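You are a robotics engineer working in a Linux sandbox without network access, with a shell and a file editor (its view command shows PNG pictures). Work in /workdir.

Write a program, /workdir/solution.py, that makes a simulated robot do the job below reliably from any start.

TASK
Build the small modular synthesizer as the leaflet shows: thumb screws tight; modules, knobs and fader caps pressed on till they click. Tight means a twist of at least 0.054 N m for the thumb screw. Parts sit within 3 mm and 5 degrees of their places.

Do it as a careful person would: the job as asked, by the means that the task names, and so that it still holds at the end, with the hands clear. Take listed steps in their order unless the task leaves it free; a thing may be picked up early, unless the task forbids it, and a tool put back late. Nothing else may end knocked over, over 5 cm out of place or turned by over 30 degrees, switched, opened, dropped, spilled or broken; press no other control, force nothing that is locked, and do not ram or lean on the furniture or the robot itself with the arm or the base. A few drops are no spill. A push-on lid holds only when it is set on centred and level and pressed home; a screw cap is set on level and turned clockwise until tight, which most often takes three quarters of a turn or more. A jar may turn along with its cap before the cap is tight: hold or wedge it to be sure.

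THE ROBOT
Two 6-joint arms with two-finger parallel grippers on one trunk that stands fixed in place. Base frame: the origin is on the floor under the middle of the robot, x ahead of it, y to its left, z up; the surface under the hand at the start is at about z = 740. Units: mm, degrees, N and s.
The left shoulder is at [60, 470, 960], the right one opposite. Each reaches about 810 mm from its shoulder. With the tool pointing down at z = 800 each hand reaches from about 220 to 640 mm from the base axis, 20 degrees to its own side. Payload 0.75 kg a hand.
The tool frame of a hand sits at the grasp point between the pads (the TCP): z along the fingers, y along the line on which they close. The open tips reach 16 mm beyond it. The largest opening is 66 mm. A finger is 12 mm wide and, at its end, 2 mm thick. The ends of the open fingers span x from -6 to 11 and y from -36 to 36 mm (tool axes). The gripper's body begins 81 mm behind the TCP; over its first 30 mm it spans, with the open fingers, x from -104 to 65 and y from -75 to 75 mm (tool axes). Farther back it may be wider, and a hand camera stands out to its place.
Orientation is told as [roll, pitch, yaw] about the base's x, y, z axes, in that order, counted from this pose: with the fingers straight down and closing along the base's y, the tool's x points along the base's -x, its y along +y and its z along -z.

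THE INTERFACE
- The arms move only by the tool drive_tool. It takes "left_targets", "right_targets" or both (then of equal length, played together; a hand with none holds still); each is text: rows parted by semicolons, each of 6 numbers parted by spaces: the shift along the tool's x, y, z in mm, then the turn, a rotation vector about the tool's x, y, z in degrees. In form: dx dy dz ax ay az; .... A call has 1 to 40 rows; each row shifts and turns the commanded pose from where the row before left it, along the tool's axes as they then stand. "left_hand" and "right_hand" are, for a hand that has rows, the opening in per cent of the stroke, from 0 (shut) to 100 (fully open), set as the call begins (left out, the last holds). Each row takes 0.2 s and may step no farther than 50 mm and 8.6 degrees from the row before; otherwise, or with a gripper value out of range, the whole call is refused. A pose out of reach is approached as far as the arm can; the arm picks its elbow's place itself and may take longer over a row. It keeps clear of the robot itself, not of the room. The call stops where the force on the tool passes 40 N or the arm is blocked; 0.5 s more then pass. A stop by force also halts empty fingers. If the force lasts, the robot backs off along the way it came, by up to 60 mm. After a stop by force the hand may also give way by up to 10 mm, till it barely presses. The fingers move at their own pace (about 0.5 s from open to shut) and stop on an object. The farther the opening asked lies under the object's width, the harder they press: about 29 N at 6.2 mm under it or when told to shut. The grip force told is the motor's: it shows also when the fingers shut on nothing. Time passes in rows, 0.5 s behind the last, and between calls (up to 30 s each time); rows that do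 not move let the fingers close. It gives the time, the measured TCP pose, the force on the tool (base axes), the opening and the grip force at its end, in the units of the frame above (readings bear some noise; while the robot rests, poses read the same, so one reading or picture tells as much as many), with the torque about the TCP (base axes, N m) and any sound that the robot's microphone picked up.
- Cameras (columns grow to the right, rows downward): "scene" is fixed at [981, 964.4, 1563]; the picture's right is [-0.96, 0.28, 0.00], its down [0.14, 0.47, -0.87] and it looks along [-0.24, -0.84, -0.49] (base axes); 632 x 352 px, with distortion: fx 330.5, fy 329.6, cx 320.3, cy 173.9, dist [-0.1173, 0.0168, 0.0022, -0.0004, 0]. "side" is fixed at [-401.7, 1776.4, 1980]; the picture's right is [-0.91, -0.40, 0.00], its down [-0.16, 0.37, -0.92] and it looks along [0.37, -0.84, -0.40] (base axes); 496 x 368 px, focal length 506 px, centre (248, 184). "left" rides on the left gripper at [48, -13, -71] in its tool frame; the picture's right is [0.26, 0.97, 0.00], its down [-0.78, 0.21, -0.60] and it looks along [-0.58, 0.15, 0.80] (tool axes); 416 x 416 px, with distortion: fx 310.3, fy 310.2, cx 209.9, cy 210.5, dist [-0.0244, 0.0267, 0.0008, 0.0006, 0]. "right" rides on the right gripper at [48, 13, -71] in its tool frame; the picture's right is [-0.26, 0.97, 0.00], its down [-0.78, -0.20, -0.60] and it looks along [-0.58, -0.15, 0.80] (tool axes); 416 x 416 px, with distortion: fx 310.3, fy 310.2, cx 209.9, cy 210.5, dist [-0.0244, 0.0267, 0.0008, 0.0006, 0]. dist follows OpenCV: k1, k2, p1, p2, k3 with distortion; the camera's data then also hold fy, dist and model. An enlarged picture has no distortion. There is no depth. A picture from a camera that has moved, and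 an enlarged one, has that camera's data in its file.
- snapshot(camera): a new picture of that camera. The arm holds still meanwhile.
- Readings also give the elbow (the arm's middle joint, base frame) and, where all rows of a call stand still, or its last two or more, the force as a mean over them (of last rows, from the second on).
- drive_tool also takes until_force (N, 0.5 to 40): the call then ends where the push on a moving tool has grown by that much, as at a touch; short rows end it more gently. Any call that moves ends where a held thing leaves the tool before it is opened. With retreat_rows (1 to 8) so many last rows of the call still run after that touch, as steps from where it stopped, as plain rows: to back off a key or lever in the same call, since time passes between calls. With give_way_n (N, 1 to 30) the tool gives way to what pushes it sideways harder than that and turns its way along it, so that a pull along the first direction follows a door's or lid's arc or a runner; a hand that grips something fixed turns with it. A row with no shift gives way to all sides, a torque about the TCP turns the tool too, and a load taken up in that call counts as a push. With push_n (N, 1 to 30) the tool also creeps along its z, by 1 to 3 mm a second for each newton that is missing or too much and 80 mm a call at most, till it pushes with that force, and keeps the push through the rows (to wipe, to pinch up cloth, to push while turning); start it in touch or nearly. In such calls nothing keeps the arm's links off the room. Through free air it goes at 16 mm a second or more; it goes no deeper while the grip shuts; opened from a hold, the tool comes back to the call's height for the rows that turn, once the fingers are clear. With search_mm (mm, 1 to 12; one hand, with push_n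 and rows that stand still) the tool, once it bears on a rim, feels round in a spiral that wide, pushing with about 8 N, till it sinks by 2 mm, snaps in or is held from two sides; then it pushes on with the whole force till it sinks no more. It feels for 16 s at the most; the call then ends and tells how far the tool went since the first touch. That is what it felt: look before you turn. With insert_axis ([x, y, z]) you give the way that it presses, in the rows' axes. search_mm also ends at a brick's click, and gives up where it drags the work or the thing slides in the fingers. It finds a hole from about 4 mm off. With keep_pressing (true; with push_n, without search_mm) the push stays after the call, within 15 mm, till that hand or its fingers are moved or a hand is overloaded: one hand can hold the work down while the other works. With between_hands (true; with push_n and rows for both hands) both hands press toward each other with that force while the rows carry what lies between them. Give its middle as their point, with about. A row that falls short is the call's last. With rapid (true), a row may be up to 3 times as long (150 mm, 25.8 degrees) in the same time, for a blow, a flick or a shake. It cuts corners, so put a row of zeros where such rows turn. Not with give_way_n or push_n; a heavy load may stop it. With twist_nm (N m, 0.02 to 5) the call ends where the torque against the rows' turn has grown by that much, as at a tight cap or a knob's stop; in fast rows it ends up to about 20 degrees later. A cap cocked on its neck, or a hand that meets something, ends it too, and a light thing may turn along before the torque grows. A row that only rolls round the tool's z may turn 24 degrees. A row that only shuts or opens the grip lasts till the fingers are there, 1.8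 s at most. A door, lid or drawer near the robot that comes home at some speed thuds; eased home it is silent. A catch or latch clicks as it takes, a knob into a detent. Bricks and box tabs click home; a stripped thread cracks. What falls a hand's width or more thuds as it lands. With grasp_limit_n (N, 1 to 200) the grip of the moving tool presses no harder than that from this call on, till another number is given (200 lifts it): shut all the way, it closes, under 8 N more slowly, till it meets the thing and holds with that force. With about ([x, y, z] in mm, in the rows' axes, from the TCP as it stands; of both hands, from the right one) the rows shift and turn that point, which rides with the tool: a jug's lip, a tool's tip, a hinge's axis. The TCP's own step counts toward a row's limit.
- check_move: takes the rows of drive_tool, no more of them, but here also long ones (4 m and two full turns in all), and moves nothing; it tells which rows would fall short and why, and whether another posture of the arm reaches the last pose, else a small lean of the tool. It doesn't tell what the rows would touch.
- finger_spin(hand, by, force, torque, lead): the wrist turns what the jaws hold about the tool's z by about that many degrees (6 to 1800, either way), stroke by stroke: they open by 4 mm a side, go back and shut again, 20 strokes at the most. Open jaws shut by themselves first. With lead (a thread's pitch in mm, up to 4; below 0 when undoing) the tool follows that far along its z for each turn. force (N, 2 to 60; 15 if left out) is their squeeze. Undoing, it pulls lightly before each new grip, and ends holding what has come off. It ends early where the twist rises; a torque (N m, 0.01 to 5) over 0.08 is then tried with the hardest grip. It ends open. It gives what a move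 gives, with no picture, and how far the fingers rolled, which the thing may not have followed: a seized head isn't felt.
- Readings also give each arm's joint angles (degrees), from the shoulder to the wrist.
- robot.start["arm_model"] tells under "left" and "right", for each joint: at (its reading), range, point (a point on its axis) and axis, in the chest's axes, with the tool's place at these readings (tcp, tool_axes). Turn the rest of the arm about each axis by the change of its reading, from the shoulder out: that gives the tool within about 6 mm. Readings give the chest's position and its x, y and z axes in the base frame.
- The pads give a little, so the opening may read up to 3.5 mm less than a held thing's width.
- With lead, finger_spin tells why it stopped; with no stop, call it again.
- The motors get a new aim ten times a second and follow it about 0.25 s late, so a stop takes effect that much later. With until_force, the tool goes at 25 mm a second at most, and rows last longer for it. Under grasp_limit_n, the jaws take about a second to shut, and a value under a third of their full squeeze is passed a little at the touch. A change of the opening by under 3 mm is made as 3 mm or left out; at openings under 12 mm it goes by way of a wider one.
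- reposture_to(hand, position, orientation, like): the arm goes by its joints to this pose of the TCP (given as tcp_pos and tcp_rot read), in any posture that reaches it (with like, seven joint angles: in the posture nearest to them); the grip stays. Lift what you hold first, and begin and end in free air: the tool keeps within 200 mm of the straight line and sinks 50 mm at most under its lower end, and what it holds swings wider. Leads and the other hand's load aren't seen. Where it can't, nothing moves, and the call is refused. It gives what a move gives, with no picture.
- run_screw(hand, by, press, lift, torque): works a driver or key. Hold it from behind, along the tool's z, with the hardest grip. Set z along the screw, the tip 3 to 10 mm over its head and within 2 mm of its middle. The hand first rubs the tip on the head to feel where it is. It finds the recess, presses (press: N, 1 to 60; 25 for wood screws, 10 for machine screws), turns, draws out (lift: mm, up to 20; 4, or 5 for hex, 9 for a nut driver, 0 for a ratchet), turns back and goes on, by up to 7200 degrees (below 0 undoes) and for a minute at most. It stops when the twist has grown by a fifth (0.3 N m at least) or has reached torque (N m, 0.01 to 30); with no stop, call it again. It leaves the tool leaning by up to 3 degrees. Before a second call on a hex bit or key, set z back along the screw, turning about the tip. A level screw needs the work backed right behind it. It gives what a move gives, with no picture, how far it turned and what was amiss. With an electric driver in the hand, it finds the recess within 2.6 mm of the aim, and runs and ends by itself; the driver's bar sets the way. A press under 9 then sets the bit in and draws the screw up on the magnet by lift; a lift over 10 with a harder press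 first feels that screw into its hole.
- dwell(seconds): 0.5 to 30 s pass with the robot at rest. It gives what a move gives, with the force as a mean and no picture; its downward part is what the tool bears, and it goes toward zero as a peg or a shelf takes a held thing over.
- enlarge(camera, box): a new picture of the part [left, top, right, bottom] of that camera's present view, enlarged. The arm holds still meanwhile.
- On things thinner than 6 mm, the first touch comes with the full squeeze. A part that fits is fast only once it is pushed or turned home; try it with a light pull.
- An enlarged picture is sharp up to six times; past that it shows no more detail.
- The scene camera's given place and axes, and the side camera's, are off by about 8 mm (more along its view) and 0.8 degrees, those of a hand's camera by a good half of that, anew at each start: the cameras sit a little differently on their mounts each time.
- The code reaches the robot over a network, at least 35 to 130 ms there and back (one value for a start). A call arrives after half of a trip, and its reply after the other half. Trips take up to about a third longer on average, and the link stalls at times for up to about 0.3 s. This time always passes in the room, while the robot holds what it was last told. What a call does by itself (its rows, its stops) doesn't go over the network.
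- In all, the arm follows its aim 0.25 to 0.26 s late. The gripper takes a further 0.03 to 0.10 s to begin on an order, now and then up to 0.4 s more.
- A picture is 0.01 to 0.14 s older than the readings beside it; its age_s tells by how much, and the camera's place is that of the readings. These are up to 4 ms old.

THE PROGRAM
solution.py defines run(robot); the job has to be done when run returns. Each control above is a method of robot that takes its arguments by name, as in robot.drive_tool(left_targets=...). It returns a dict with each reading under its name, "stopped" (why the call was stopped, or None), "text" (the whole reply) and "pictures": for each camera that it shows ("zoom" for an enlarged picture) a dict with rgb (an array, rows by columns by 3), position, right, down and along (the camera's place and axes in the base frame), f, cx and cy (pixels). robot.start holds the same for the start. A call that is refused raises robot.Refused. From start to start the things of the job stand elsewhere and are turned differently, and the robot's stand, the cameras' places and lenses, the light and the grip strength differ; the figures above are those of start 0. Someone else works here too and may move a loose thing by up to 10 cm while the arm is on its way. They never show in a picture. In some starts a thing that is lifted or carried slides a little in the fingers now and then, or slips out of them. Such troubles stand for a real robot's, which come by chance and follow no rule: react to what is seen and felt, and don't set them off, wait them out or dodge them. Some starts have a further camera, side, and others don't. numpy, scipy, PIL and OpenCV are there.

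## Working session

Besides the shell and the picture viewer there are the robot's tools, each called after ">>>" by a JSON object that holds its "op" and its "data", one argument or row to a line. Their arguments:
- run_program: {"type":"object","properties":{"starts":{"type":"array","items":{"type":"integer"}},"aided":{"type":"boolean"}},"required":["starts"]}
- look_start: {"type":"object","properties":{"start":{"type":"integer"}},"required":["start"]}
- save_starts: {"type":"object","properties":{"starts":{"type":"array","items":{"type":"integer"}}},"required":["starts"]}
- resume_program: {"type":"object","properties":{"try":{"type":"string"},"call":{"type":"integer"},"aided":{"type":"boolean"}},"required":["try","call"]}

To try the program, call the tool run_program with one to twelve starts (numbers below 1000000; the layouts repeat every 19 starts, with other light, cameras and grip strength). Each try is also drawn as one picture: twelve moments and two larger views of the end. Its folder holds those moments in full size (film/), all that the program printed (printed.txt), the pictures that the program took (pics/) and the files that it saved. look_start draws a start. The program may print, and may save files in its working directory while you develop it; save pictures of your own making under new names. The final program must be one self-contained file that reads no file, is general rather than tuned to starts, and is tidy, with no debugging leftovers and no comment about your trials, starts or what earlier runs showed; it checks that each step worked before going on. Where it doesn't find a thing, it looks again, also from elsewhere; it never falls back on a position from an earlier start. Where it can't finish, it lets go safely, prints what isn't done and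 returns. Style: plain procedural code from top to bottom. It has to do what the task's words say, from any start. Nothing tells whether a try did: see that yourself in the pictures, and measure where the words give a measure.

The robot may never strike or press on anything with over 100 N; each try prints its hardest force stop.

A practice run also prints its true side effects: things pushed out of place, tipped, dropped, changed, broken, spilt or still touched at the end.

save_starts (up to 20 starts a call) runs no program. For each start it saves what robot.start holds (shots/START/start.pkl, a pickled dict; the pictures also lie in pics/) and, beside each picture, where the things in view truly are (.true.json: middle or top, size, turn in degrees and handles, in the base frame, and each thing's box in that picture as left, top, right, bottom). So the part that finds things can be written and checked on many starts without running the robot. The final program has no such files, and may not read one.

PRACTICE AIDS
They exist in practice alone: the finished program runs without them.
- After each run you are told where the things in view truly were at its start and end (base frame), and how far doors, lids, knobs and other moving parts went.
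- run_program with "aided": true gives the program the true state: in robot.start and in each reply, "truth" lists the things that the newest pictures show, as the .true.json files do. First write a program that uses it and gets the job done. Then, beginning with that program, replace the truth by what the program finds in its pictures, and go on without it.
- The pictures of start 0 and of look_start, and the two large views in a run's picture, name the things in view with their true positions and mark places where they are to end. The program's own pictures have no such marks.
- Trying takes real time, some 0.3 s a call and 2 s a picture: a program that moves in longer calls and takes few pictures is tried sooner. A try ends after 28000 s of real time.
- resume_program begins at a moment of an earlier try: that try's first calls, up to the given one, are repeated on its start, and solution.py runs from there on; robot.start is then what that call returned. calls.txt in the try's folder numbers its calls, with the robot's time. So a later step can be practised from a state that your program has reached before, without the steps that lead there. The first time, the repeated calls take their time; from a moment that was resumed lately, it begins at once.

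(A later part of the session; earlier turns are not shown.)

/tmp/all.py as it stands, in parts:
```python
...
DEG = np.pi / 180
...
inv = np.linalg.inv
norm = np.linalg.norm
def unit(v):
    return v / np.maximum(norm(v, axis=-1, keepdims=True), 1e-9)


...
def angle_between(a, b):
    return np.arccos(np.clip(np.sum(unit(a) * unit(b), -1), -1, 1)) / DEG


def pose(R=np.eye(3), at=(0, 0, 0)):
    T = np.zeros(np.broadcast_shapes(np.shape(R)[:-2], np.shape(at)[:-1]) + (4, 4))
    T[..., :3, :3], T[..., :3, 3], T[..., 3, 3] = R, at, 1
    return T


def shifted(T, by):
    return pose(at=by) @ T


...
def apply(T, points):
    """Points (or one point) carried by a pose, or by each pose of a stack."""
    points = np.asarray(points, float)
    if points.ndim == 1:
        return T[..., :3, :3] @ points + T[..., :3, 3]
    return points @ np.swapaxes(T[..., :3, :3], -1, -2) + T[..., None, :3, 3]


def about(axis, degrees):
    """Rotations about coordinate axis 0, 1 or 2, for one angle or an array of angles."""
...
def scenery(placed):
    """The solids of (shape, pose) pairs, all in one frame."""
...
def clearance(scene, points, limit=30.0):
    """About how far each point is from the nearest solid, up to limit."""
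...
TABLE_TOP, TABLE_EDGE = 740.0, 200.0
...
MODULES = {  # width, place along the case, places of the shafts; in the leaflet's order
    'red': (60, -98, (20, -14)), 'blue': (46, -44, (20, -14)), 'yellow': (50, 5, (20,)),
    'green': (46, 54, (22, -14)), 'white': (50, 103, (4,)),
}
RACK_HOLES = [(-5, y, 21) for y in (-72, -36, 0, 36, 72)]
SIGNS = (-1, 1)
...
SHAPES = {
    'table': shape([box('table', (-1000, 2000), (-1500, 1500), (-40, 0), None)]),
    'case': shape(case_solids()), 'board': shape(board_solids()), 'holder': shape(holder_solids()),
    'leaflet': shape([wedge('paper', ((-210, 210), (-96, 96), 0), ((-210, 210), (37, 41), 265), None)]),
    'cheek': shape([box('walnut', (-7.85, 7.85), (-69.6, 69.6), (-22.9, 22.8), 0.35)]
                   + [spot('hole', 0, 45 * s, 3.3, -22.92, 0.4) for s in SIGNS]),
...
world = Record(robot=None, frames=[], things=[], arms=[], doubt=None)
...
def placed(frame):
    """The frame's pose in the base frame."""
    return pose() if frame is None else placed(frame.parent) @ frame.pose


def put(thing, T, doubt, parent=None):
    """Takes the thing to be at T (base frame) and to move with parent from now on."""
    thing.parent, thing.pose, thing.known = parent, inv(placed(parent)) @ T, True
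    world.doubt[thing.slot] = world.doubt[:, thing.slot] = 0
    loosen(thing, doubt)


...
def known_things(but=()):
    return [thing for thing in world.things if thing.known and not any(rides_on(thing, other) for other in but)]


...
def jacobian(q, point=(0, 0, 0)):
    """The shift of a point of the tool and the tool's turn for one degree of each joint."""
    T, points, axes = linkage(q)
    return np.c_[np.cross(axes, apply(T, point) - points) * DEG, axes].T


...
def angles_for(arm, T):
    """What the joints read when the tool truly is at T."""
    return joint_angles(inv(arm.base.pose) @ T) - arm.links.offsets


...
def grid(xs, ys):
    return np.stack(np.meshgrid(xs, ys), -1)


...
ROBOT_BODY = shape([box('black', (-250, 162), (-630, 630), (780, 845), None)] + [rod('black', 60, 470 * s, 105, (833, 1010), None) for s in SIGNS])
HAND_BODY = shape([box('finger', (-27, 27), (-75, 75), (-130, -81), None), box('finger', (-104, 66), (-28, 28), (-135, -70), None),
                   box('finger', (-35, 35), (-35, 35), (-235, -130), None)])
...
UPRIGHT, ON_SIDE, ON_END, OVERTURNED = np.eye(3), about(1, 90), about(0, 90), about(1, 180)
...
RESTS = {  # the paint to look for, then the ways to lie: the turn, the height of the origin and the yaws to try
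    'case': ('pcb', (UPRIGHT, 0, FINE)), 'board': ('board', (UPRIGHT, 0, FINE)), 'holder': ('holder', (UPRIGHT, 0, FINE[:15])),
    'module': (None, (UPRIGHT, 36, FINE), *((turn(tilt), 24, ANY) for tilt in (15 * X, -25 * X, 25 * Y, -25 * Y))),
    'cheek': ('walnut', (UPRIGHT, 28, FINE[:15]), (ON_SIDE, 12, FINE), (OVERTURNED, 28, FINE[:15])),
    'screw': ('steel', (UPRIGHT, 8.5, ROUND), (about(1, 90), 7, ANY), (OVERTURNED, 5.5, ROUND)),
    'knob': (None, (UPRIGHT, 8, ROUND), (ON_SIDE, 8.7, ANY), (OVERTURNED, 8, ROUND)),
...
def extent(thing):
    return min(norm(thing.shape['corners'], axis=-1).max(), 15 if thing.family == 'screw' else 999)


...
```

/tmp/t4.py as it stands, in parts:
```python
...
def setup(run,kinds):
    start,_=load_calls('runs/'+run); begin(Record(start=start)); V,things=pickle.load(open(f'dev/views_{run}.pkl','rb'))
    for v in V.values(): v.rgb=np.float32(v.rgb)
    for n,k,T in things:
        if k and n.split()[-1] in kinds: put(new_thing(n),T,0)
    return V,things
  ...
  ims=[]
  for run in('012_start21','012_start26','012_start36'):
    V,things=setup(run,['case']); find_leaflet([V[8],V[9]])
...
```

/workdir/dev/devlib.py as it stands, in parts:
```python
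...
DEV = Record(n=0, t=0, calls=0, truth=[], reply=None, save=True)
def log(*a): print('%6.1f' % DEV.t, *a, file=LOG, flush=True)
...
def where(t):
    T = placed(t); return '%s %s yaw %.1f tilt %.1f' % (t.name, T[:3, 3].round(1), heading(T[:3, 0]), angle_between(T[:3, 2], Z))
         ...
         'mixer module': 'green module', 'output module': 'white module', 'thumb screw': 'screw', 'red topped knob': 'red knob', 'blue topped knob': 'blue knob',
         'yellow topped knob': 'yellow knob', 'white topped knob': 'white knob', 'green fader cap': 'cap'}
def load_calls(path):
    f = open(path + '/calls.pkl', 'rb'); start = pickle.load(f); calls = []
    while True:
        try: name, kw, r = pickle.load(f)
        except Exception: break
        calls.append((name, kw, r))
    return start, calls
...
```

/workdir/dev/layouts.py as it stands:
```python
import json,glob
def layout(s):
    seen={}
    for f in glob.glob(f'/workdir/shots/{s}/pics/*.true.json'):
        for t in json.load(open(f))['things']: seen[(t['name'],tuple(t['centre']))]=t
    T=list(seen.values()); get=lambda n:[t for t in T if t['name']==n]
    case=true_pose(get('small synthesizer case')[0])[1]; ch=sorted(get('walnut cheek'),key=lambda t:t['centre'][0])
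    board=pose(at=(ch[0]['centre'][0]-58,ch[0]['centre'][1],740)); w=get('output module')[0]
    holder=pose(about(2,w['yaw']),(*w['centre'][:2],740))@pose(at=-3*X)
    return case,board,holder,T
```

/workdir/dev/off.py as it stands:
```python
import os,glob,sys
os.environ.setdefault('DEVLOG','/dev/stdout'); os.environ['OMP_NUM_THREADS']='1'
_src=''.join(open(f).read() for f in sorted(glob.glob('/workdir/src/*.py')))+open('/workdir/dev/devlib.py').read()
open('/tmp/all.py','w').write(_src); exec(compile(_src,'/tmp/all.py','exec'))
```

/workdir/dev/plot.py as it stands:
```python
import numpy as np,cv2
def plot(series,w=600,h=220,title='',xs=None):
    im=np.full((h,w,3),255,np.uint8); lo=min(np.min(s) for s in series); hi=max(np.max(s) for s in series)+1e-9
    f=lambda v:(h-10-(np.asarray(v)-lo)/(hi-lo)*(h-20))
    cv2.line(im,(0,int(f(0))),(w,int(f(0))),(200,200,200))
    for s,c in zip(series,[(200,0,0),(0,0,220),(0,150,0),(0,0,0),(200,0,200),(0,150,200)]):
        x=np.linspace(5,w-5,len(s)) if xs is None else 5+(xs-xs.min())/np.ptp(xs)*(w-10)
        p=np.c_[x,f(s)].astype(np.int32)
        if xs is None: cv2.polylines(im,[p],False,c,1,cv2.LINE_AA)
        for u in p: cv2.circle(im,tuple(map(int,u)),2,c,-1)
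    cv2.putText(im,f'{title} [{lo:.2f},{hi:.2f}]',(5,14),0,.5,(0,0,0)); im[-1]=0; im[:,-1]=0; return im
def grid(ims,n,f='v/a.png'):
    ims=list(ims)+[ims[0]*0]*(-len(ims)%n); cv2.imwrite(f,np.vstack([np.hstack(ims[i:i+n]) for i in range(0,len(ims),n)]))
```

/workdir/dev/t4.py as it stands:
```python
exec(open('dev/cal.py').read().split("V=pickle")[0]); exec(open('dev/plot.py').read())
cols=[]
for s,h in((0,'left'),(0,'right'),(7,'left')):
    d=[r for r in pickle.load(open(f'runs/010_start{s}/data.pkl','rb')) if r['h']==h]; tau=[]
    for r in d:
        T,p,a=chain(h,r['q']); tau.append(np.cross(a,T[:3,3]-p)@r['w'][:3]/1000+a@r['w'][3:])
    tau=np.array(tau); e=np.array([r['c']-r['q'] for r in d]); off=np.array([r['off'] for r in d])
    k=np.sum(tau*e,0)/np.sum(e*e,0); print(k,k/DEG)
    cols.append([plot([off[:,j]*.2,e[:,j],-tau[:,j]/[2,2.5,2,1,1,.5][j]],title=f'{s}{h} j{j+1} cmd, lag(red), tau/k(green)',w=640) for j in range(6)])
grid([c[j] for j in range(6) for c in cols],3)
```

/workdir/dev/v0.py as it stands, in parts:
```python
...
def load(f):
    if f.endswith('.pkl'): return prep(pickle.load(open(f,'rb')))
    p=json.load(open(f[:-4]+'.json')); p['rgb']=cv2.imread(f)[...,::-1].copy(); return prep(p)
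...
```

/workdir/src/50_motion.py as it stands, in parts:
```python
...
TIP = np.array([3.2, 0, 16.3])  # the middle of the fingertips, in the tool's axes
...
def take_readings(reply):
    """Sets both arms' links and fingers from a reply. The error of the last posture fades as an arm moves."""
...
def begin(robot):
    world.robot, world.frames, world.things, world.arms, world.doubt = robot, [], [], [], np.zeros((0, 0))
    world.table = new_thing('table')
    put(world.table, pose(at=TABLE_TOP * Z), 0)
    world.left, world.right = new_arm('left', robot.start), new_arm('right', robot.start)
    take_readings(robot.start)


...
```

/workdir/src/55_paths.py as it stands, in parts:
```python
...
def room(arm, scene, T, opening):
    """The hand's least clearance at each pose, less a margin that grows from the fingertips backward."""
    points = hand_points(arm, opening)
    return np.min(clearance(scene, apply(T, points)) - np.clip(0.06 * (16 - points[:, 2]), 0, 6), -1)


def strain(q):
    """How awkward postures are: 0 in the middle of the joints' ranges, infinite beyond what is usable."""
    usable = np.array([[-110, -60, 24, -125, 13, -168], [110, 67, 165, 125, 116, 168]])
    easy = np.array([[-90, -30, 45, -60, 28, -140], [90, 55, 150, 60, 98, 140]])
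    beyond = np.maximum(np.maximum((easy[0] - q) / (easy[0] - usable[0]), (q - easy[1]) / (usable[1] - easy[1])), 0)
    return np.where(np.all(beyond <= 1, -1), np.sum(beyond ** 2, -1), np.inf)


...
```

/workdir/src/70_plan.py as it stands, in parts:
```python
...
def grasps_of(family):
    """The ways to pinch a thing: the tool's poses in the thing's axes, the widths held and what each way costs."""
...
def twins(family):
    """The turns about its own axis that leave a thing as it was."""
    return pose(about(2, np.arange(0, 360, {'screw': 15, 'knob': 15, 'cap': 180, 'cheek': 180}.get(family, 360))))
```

```bash
cd /workdir
cat > /tmp/t7.py <<'EOF'
exec(open('/workdir/dev/off.py').read()); import re
R=[]
for run in glob.glob('runs/012_*'):
    start,calls=load_calls(run); L=[l for l in open(run+'/log.txt') if '   . ' in l]; C=[c for c in calls if c[0]=='drive_tool']; begin(Record(start=start))
    for l,(n,kw,r) in zip(L,C):
        arm=world.left if 'left_targets' in kw else world.right; q0=arm.links.angles; take_readings(r)
        lag=np.array(re.search(r'lag \[(.*?)\]',l).group(1).split(),float); q=arm.links.angles
        if abs(lag).max()>6: continue
        tau=-jacobian(q).T@np.r_[np.array(r[arm.name+'_ft_force'])/1000/DEG,r[arm.name+'_moment']]
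        R.append(np.r_[lag,tau,q-q0,q])
R=np.array(R); print(len(R))
for j in range(6):
    l,t,d=R[:,j],R[:,6+j],R[:,12+j]; p,n=d>3,d<-3
    print(j,'lag+ %.2f±%.2f lag- %.2f±%.2f'%(np.median(l[p]),l[p].std(),np.median(l[n]),l[n].std()),'tau+ %.2f±%.2f tau- %.2f±%.2f'%(np.median(t[p]),t[p].std(),np.median(t[n]),t[n].std()),'K %.2f'%((t[p].mean()-t[n].mean())/(l[p].mean()-l[n].mean())))
EOF
python3 /tmp/t7.py
```

```text
529
0 lag+ -0.04±0.26 lag- 0.04±0.28 tau+ 0.07±0.77 tau- -0.04±1.07 K -3.85
1 lag+ 0.31±0.58 lag- -0.86±0.69 tau+ 0.05±1.27 tau- -0.70±1.06 K 0.81
2 lag+ 0.38±0.56 lag- -0.36±0.92 tau+ 2.25±0.95 tau- -2.32±1.30 K 6.68
3 lag+ 0.25±0.62 lag- -0.31±0.41 tau+ 0.04±0.34 tau- -0.04±0.24 K 0.21
4 lag+ 0.11±0.48 lag- -0.37±0.41 tau+ -0.27±1.90 tau- 0.17±1.91 K -1.09
5 lag+ 0.14±0.53 lag- -0.29±0.56 tau+ 0.01±0.05 tau- 0.00±0.05 K 0.06
```

```bash
cd /workdir && cat >> src/70_plan.py <<'EOF'
def way_out(T):
    """The direction, as nearly up as the fingers allow, in which the tool comes and goes."""
    return unit(Z - T[2, 1] * T[:3, 1])


def surroundings(but=()):
    """The shapes and poses of the things on the table and of the robot's body."""
    things = known_things([world.left.tool, world.right.tool, *but])
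    return [(thing.shape, placed(thing)) for thing in things] + [(ROBOT_BODY, pose())]


def best_opening(arm, scene, T, width):
    """The clearance of the hand on its way to a grasp, and the opening that gives it."""
    way = shifted(T, np.array([[0], [7], [20], [45]]) * way_out(T))
    return max((min(room(arm, scene, way, width + extra).min(), 4), width + extra) for extra in (4, 7, 13))


def station(thing, T, grasps, lean_cost=1.0, rolls=(0,), cost=0):
    """A pose of a thing, with what each grasp costs each arm there. Collisions are only looked for later."""
    rolled = pose(at=TIP) @ pose(about(0, rolls)) @ pose(at=-TIP)
    tools = ((T @ twins(thing.family))[:, None, None] @ grasps.poses @ rolled[:, None]).reshape(-1, len(grasps.poses), 4, 4)
    lean = angle_between(tools[..., :3, 2], -Z)
    cost = (cost + lean_cost * (lean / 45) ** 2 + (tools[..., 2, 1] / 0.35) ** 2 + grasps.costs / 2
            + np.resize(np.abs(rolls) / 8, len(tools))[:, None])
    cost[(apply(tools, HAND_BODY['corners'].reshape(-1, 3))[..., 2].min(-1) < TABLE_TOP) | (lean > 75)] = np.inf
    costs = np.array([cost + 1.5 * strain(angles_for(arm, tools)) + 0.5 * strain(angles_for(arm, shifted(tools, 25 * Z))) for arm in world.arms])
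    return Record(pose=T, tools=tools, costs=costs, openings={}, scene=None)


def free_spots(thing):
    """Places on the table to set a thing down: one for each arm and one between them."""
    spots = np.insert(grid(np.arange(250, 540, 15), np.arange(-420, 421, 15)).reshape(-1, 2), 2, TABLE_TOP + 5, 1)
    size = extent(thing)
    gaps = np.minimum(clearance(scenery(surroundings([thing, world.table])), spots, size + 80), spots[:, 0] - TABLE_EDGE + 30) - size
    reach = np.array([np.maximum(abs(norm(spots[:, :2] - arm.shoulder[:2, 3], axis=1) - 430) - 80, 0) for arm in world.arms])
    return [spots[np.argmax(gaps - 0.4 * far - 500 * (gaps < 12))] - 5 * Z for far in (*reach, reach.max(0))]


def free_rack_holes():
    boards = [placed(thing) for thing in known_things() if thing.family == 'board']
    others = scenery([(thing.shape, placed(thing)) for thing in known_things() if thing.family != 'board'])
    return [hole for T in boards for hole in apply(T, RACK_HOLES) if clearance(others, hole + 8 * Z) > 10]


def way_stations(thing, grasps):
    """The poses in which a thing can be left to be grasped anew."""
    rests = {'cheek': [(UPRIGHT, 23, 0), (ON_SIDE, 8, 0), (ON_END, 70, 1), (ON_END.T, 70, 1)], 'module': [],
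             'screw': [(ON_SIDE, 7, 0)]}.get(thing.family, [(R, height, 0) for R, height, _ in RESTS[thing.family][1:]])
    stations = [station(thing, pose(about(2, yaw) @ R, spot + height * Z), grasps, cost=cost)
                for spot in free_spots(thing) for R, height, cost in rests
                for yaw in range(0, 360 // len(twins(thing.family)) if abs(R[2, 2]) > 0.9 else 360, 30)]
    if thing.family == 'screw':
        stations += [station(thing, pose(at=hole + 8.5 * Z), grasps, cost=0.5) for hole in free_rack_holes()]
    return stations


def plan(thing, goal):
    """The first carry of the cheapest series, three at most, that brings a thing to its goal; or None."""
    grasps, around = grasps_of(thing.family), surroundings([thing])
    stations = [station(thing, placed(thing), grasps, rolls=(0,) if thing.family in ('screw', 'knob') else (0, -8, 8, -16, 16, -24, 24)),
                station(thing, goal, grasps, 6.0), *way_stations(thing, grasps)]
    costs = np.array([one.costs.min(1).ravel() for one in stations])
    for _ in range(4000):
        to_go = [costs[1]]  # for each arm and grasp, with the thing in hand and 0, 1 or 2 stops ahead
        for _ in range(2):
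            to_go.append(np.min(costs[2:] + np.min(costs[2:] + to_go[-1], 1, keepdims=True) + 2, 0, initial=np.inf))
        stops = np.argmin([np.min(costs[0] + ahead) for ahead in to_go])
        if np.min(costs[0] + to_go[stops]) == np.inf:
            break
        steps, at = [], 0
        for left in range(stops, -1, -1):
            hold = np.argmin(costs[at] + to_go[left])
            then = 2 + np.argmin(costs[2:, hold] + np.min(costs[2:] + to_go[left - 1], 1)) if left else 1
            steps, at = steps + [(at, hold), (then, hold)], then
        ends = []
        for at, hold in steps:
            one, (side, grasp) = stations[at], divmod(hold, len(grasps.poses))
            key = side, one.costs[side, :, grasp].argmin(), grasp
            if key in one.openings:
                ends.append(Record(arm=world.arms[side], tool=one.tools[key[1:]], opening=one.openings[key], target=one.pose,
                                   grasp=grasps.poses[grasp], width=grasps.widths[grasp]))
                continue
            one.scene = one.scene or scenery(around + [(thing.shape, one.pose)])
            gap, one.openings[key] = best_opening(world.arms[side], one.scene, one.tools[key[1:]], grasps.widths[grasp])
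            one.costs[key] += np.inf if gap < 0.4 else 0.5 * max(3 - gap, 0) ** 2
            costs[at] = one.costs.min(1).ravel()
        if len(ends) == len(steps):
            log_plan(thing, ends, np.min(costs[0] + to_go[stops]), sum(len(one.openings) for one in stations))  # dev
            return Record(**{**vars(ends[0]), 'target': ends[1].tool @ inv(ends[1].grasp), 'final': stops == 0})
    return None


EOF
cat >> dev/devlib.py <<'EOF'
def log_plan(thing, ends, cost, checks):
    log('plan', where(thing), 'cost %.1f checks %d' % (cost, checks), ' > '.join('%s %s lean %.0f/%.0f op %.0f' % (e.arm.name[0], e.target[:3, 3].round(), angle_between(e.tool[:3, 2], -Z), np.arcsin(e.tool[2, 1]) / DEG, e.opening - e.width) for e in ends))
def checkpoint(tag):
    robot, world.robot = world.robot, None
    pickle.dump((world, DEV.n), open('cp_%s.pkl' % tag, 'wb')); world.robot = robot; log('CHECKPOINT', tag, 'call', DEV.calls)
def from_checkpoint(path, robot):
    w, DEV.n = pickle.load(open(path, 'rb')) if isinstance(path, str) else pickle.loads(path); vars(world).update(vars(w)); world.robot = robot
    for t in world.things: t.shape = SHAPES[t.name]
EOF
cat > /tmp/t8.py <<'EOF'
__name__='x'; exec(open('/tmp/t4.py').read())
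def log(*a): print(*a)
for run in ('012_start26','012_start21'):
    V,things=setup(run,['case','board','cheek','knob','cap','screw','module']); case=[t for t in world.things if t.name=='case'][0]
    for t in [t for t in world.things if t.name=='cheek']:
        for s in SIGNS:
            t0=time.time(); p=plan(t,placed(case)@pose(at=(141*s,0,31))); print('%.1fs'%(time.time()-t0),p is not None)
        t.known=False
    put(case,pose(about(2,-90),(290,20,740)),0); C=placed(case)
    for t in world.things:
        if t.family=='module':
            g=C@pose(at=(MODULES[t.name.split()[0]][1],0,46.4)); t0=time.time(); p=plan(t,g); print('%.1fs'%(time.time()-t0),p is not None); put(t,g,0)
    for t in world.things:
        if t.family in('cap','screw','knob') and placed(t)[0,3]<600 and (placed(t)[2,2]<.9 or t.name=='yellow knob'):
            g=C@pose(at={'cap':(54,22,58),'screw':(-98,-57,55),'knob':(-44,20,58)}[t.family]); t0=time.time(); p=plan(t,g); print('%.1fs'%(time.time()-t0),p is not None)
EOF
python3 /tmp/t8.py | paste - - | sed 's/\. / /g; s/\.]/]/g'
```

```text
0.6s False	0.6s False
plan cheek [ 424.4 -260   772 ] yaw -0.9 tilt 0.9 cost 2.1 checks 11 r [ 424 -260  772] lean 1/0 op 13 > r [265   0 763] lean 0/0 op 13 > l [265   0 763] lean 0/0 op 13 > l [399 173 771] lean 0/0 op 13	0.7s True
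plan cheek [ 424.4 -260   772 ] yaw -0.9 tilt 0.9 cost 0.1 checks 6 r [ 424 -260  772] lean 1/0 op 13 > r [ 444 -106  771] lean 0/-0 op 13	0.6s True
plan red module [339.4 326  775.9] yaw 4.3 tilt 0.9 cost 0.0 checks 2 l [339 326 776] lean 1/-1 op 13 > l [290 118 786] lean 0/0 op 13	0.0s True
plan blue module [459.9 335.4 776.1] yaw 4.3 tilt 0.2 cost 0.0 checks 2 l [460 335 776] lean 0/-0 op 13 > l [290  64 786] lean 0/0 op 13	0.0s True
plan yellow module [584  361.2 765.7] yaw 155.0 tilt 27.8 cost 4.3 checks 2 l [584 361 766] lean 8/-3 op 13 > l [290  15 786] lean 20/0 op 13	0.0s True
plan green module [258  321.3 775.9] yaw 3.9 tilt 0.3 cost 0.2 checks 2 l [258 321 776] lean 0/-0 op 13 > l [290 -34 786] lean 0/0 op 13	0.0s True
plan white module [396.4 330.7 775.3] yaw 4.5 tilt 0.3 cost 1.4 checks 2 l [396 331 775] lean 10/-0 op 13 > l [290 -83 786] lean 10/0 op 13	0.0s True
plan yellow knob [ 306.2 -334.5  757.2] yaw -2.8 tilt 0.3 cost 0.3 checks 2 r [ 306 -334  757] lean 10/-0 op 13 > r [310  64 798] lean 10/0 op 7	0.3s True
plan cap [ 272.2 -252.1  754.4] yaw 165.8 tilt 88.6 cost 6.9 checks 104 r [ 272 -252  754] lean 1/-0 op 7 > r [445 -75 746] lean 0/0 op 13 > l [445 -75 746] lean 50/0 op 13 > l [460 165 748] lean 40/0 op 13 > l [460 165 748] lean 0/0 op 13 > l [312 -34 798] lean 0/0 op 7	1.3s True
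plan screw [ 391.9 -303.8  755.3] yaw 6.3 tilt 89.3 cost 9.5 checks 229 r [ 392 -304  755] lean 9/9 op 4 > r [460 -60 747] lean 0/0 op 13 > r [460 -60 747] lean 40/0 op 13 > r [ 361 -332  769] lean 50/0 op 13 > r [ 361 -332  769] lean 10/0 op 13 > r [233 118 795] lean 10/0 op 7	2.7s True
plan cheek [ 507.6 -281.4  772.3] yaw -1.5 tilt 0.7 cost 2.1 checks 11 r [ 508 -281  772] lean 1/1 op 13 > r [295  15 763] lean 0/0 op 13 > l [295  15 763] lean 0/0 op 13 > l [460 149 771] lean 0/0 op 13	0.7s True
plan cheek [ 507.6 -281.4  772.3] yaw -1.5 tilt 0.7 cost 0.6 checks 10 r [ 508 -281  772] lean 1/1 op 13 > r [ 533 -124  771] lean 0/-0 op 13	0.7s True
plan cheek [ 645.7 -290.9  768 ] yaw 102.4 tilt 4.1 cost 2.4 checks 11 r [ 646 -291  768] lean 16/0 op 13 > r [295  15 763] lean 20/0 op 13 > l [295  15 763] lean 0/0 op 13 > l [460 149 771] lean 0/0 op 13	0.7s True
plan cheek [ 645.7 -290.9  768 ] yaw 102.4 tilt 4.1 cost 1.3 checks 18 r [ 646 -291  768] lean 6/0 op 13 > r [ 533 -124  771] lean 10/-0 op 13	0.8s True
plan red module [425.9 311.9 775.7] yaw -0.1 tilt 0.3 cost 0.0 checks 2 l [426 312 776] lean 0/0 op 13 > l [290 118 786] lean 0/0 op 13	0.0s True
plan blue module [545.2 307.9 776.5] yaw -0.2 tilt 0.3 cost 0.0 checks 2 l [545 308 776] lean 0/-0 op 13 > l [290  64 786] lean 0/0 op 13	0.0s True
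plan yellow module [609.1 307.8 776.5] yaw -0.2 tilt 0.4 cost 0.0 checks 2 l [609 308 776] lean 0/-0 op 13 > l [290  15 786] lean 0/0 op 13	0.0s True
plan green module [343.3 308.5 776.1] yaw -0.2 tilt 0.3 cost 0.2 checks 2 l [343 308 776] lean 0/-0 op 13 > l [290 -34 786] lean 0/0 op 13	0.0s True
plan white module [481.2 308.1 776.4] yaw -0.1 tilt 0.1 cost 1.6 checks 2 l [481 308 776] lean 20/-0 op 13 > l [290 -83 786] lean 20/0 op 13	0.0s True
plan cap [ 312.5 -389.8  749.2] yaw 76.8 tilt 91.0 cost 5.8 checks 26 r [ 313 -390  749] lean 41/0 op 7 > r [460   0 748] lean 50/0 op 13 > l [460   0 748] lean 20/0 op 13 > l [312 -34 798] lean 20/0 op 13	0.5s True
plan cap [ 390.9 -250.4  758.3] yaw -90.3 tilt 91.4 cost 6.6 checks 62 r [ 391 -250  758] lean 19/1 op 13 > r [460   0 749] lean 20/0 op 13 > l [460   0 749] lean 50/0 op 13 > l [460 165 748] lean 40/0 op 13 > l [460 165 748] lean 0/0 op 13 > l [312 -34 798] lean 0/0 op 7	1.0s True
plan screw [ 478.8 -274.1  755.5] yaw 30.3 tilt 88.6 cost 6.9 checks 44 r [ 479 -274  755] lean 29/3 op 4 > r [ 446 -204  770] lean 60/0 op 7 > r [ 446 -204  770] lean 10/0 op 7 > r [233 118 795] lean 10/0 op 7	0.7s True
5.3s False	
```

```bash
cd /workdir; wc -l src/*.py dev/*.py
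```

```text
    13 src/00_head.py
   198 src/10_geometry.py
    78 src/20_parts.py
   124 src/30_frames.py
   222 src/40_vision.py
   104 src/50_motion.py
   124 src/55_paths.py
   121 src/60_find.py
   175 src/65_survey.py
   115 src/70_plan.py
   105 dev/ba.py
    27 dev/base0.py
    33 dev/cal.py
    86 dev/devlib.py
     7 dev/e1.py
     7 dev/e2.py
    17 dev/f1.py
    36 dev/f2.py
    17 dev/f3.py
     7 dev/f4.py
     9 dev/ff.py
    10 dev/layouts.py
     4 dev/off.py
    13 dev/plot.py
    18 dev/replay.py
     5 dev/show.py
    14 dev/t1.py
    11 dev/t2.py
    19 dev/t3.py
    10 dev/t4.py
    74 dev/v0.py
    81 dev/x0.py
  1884 total
```

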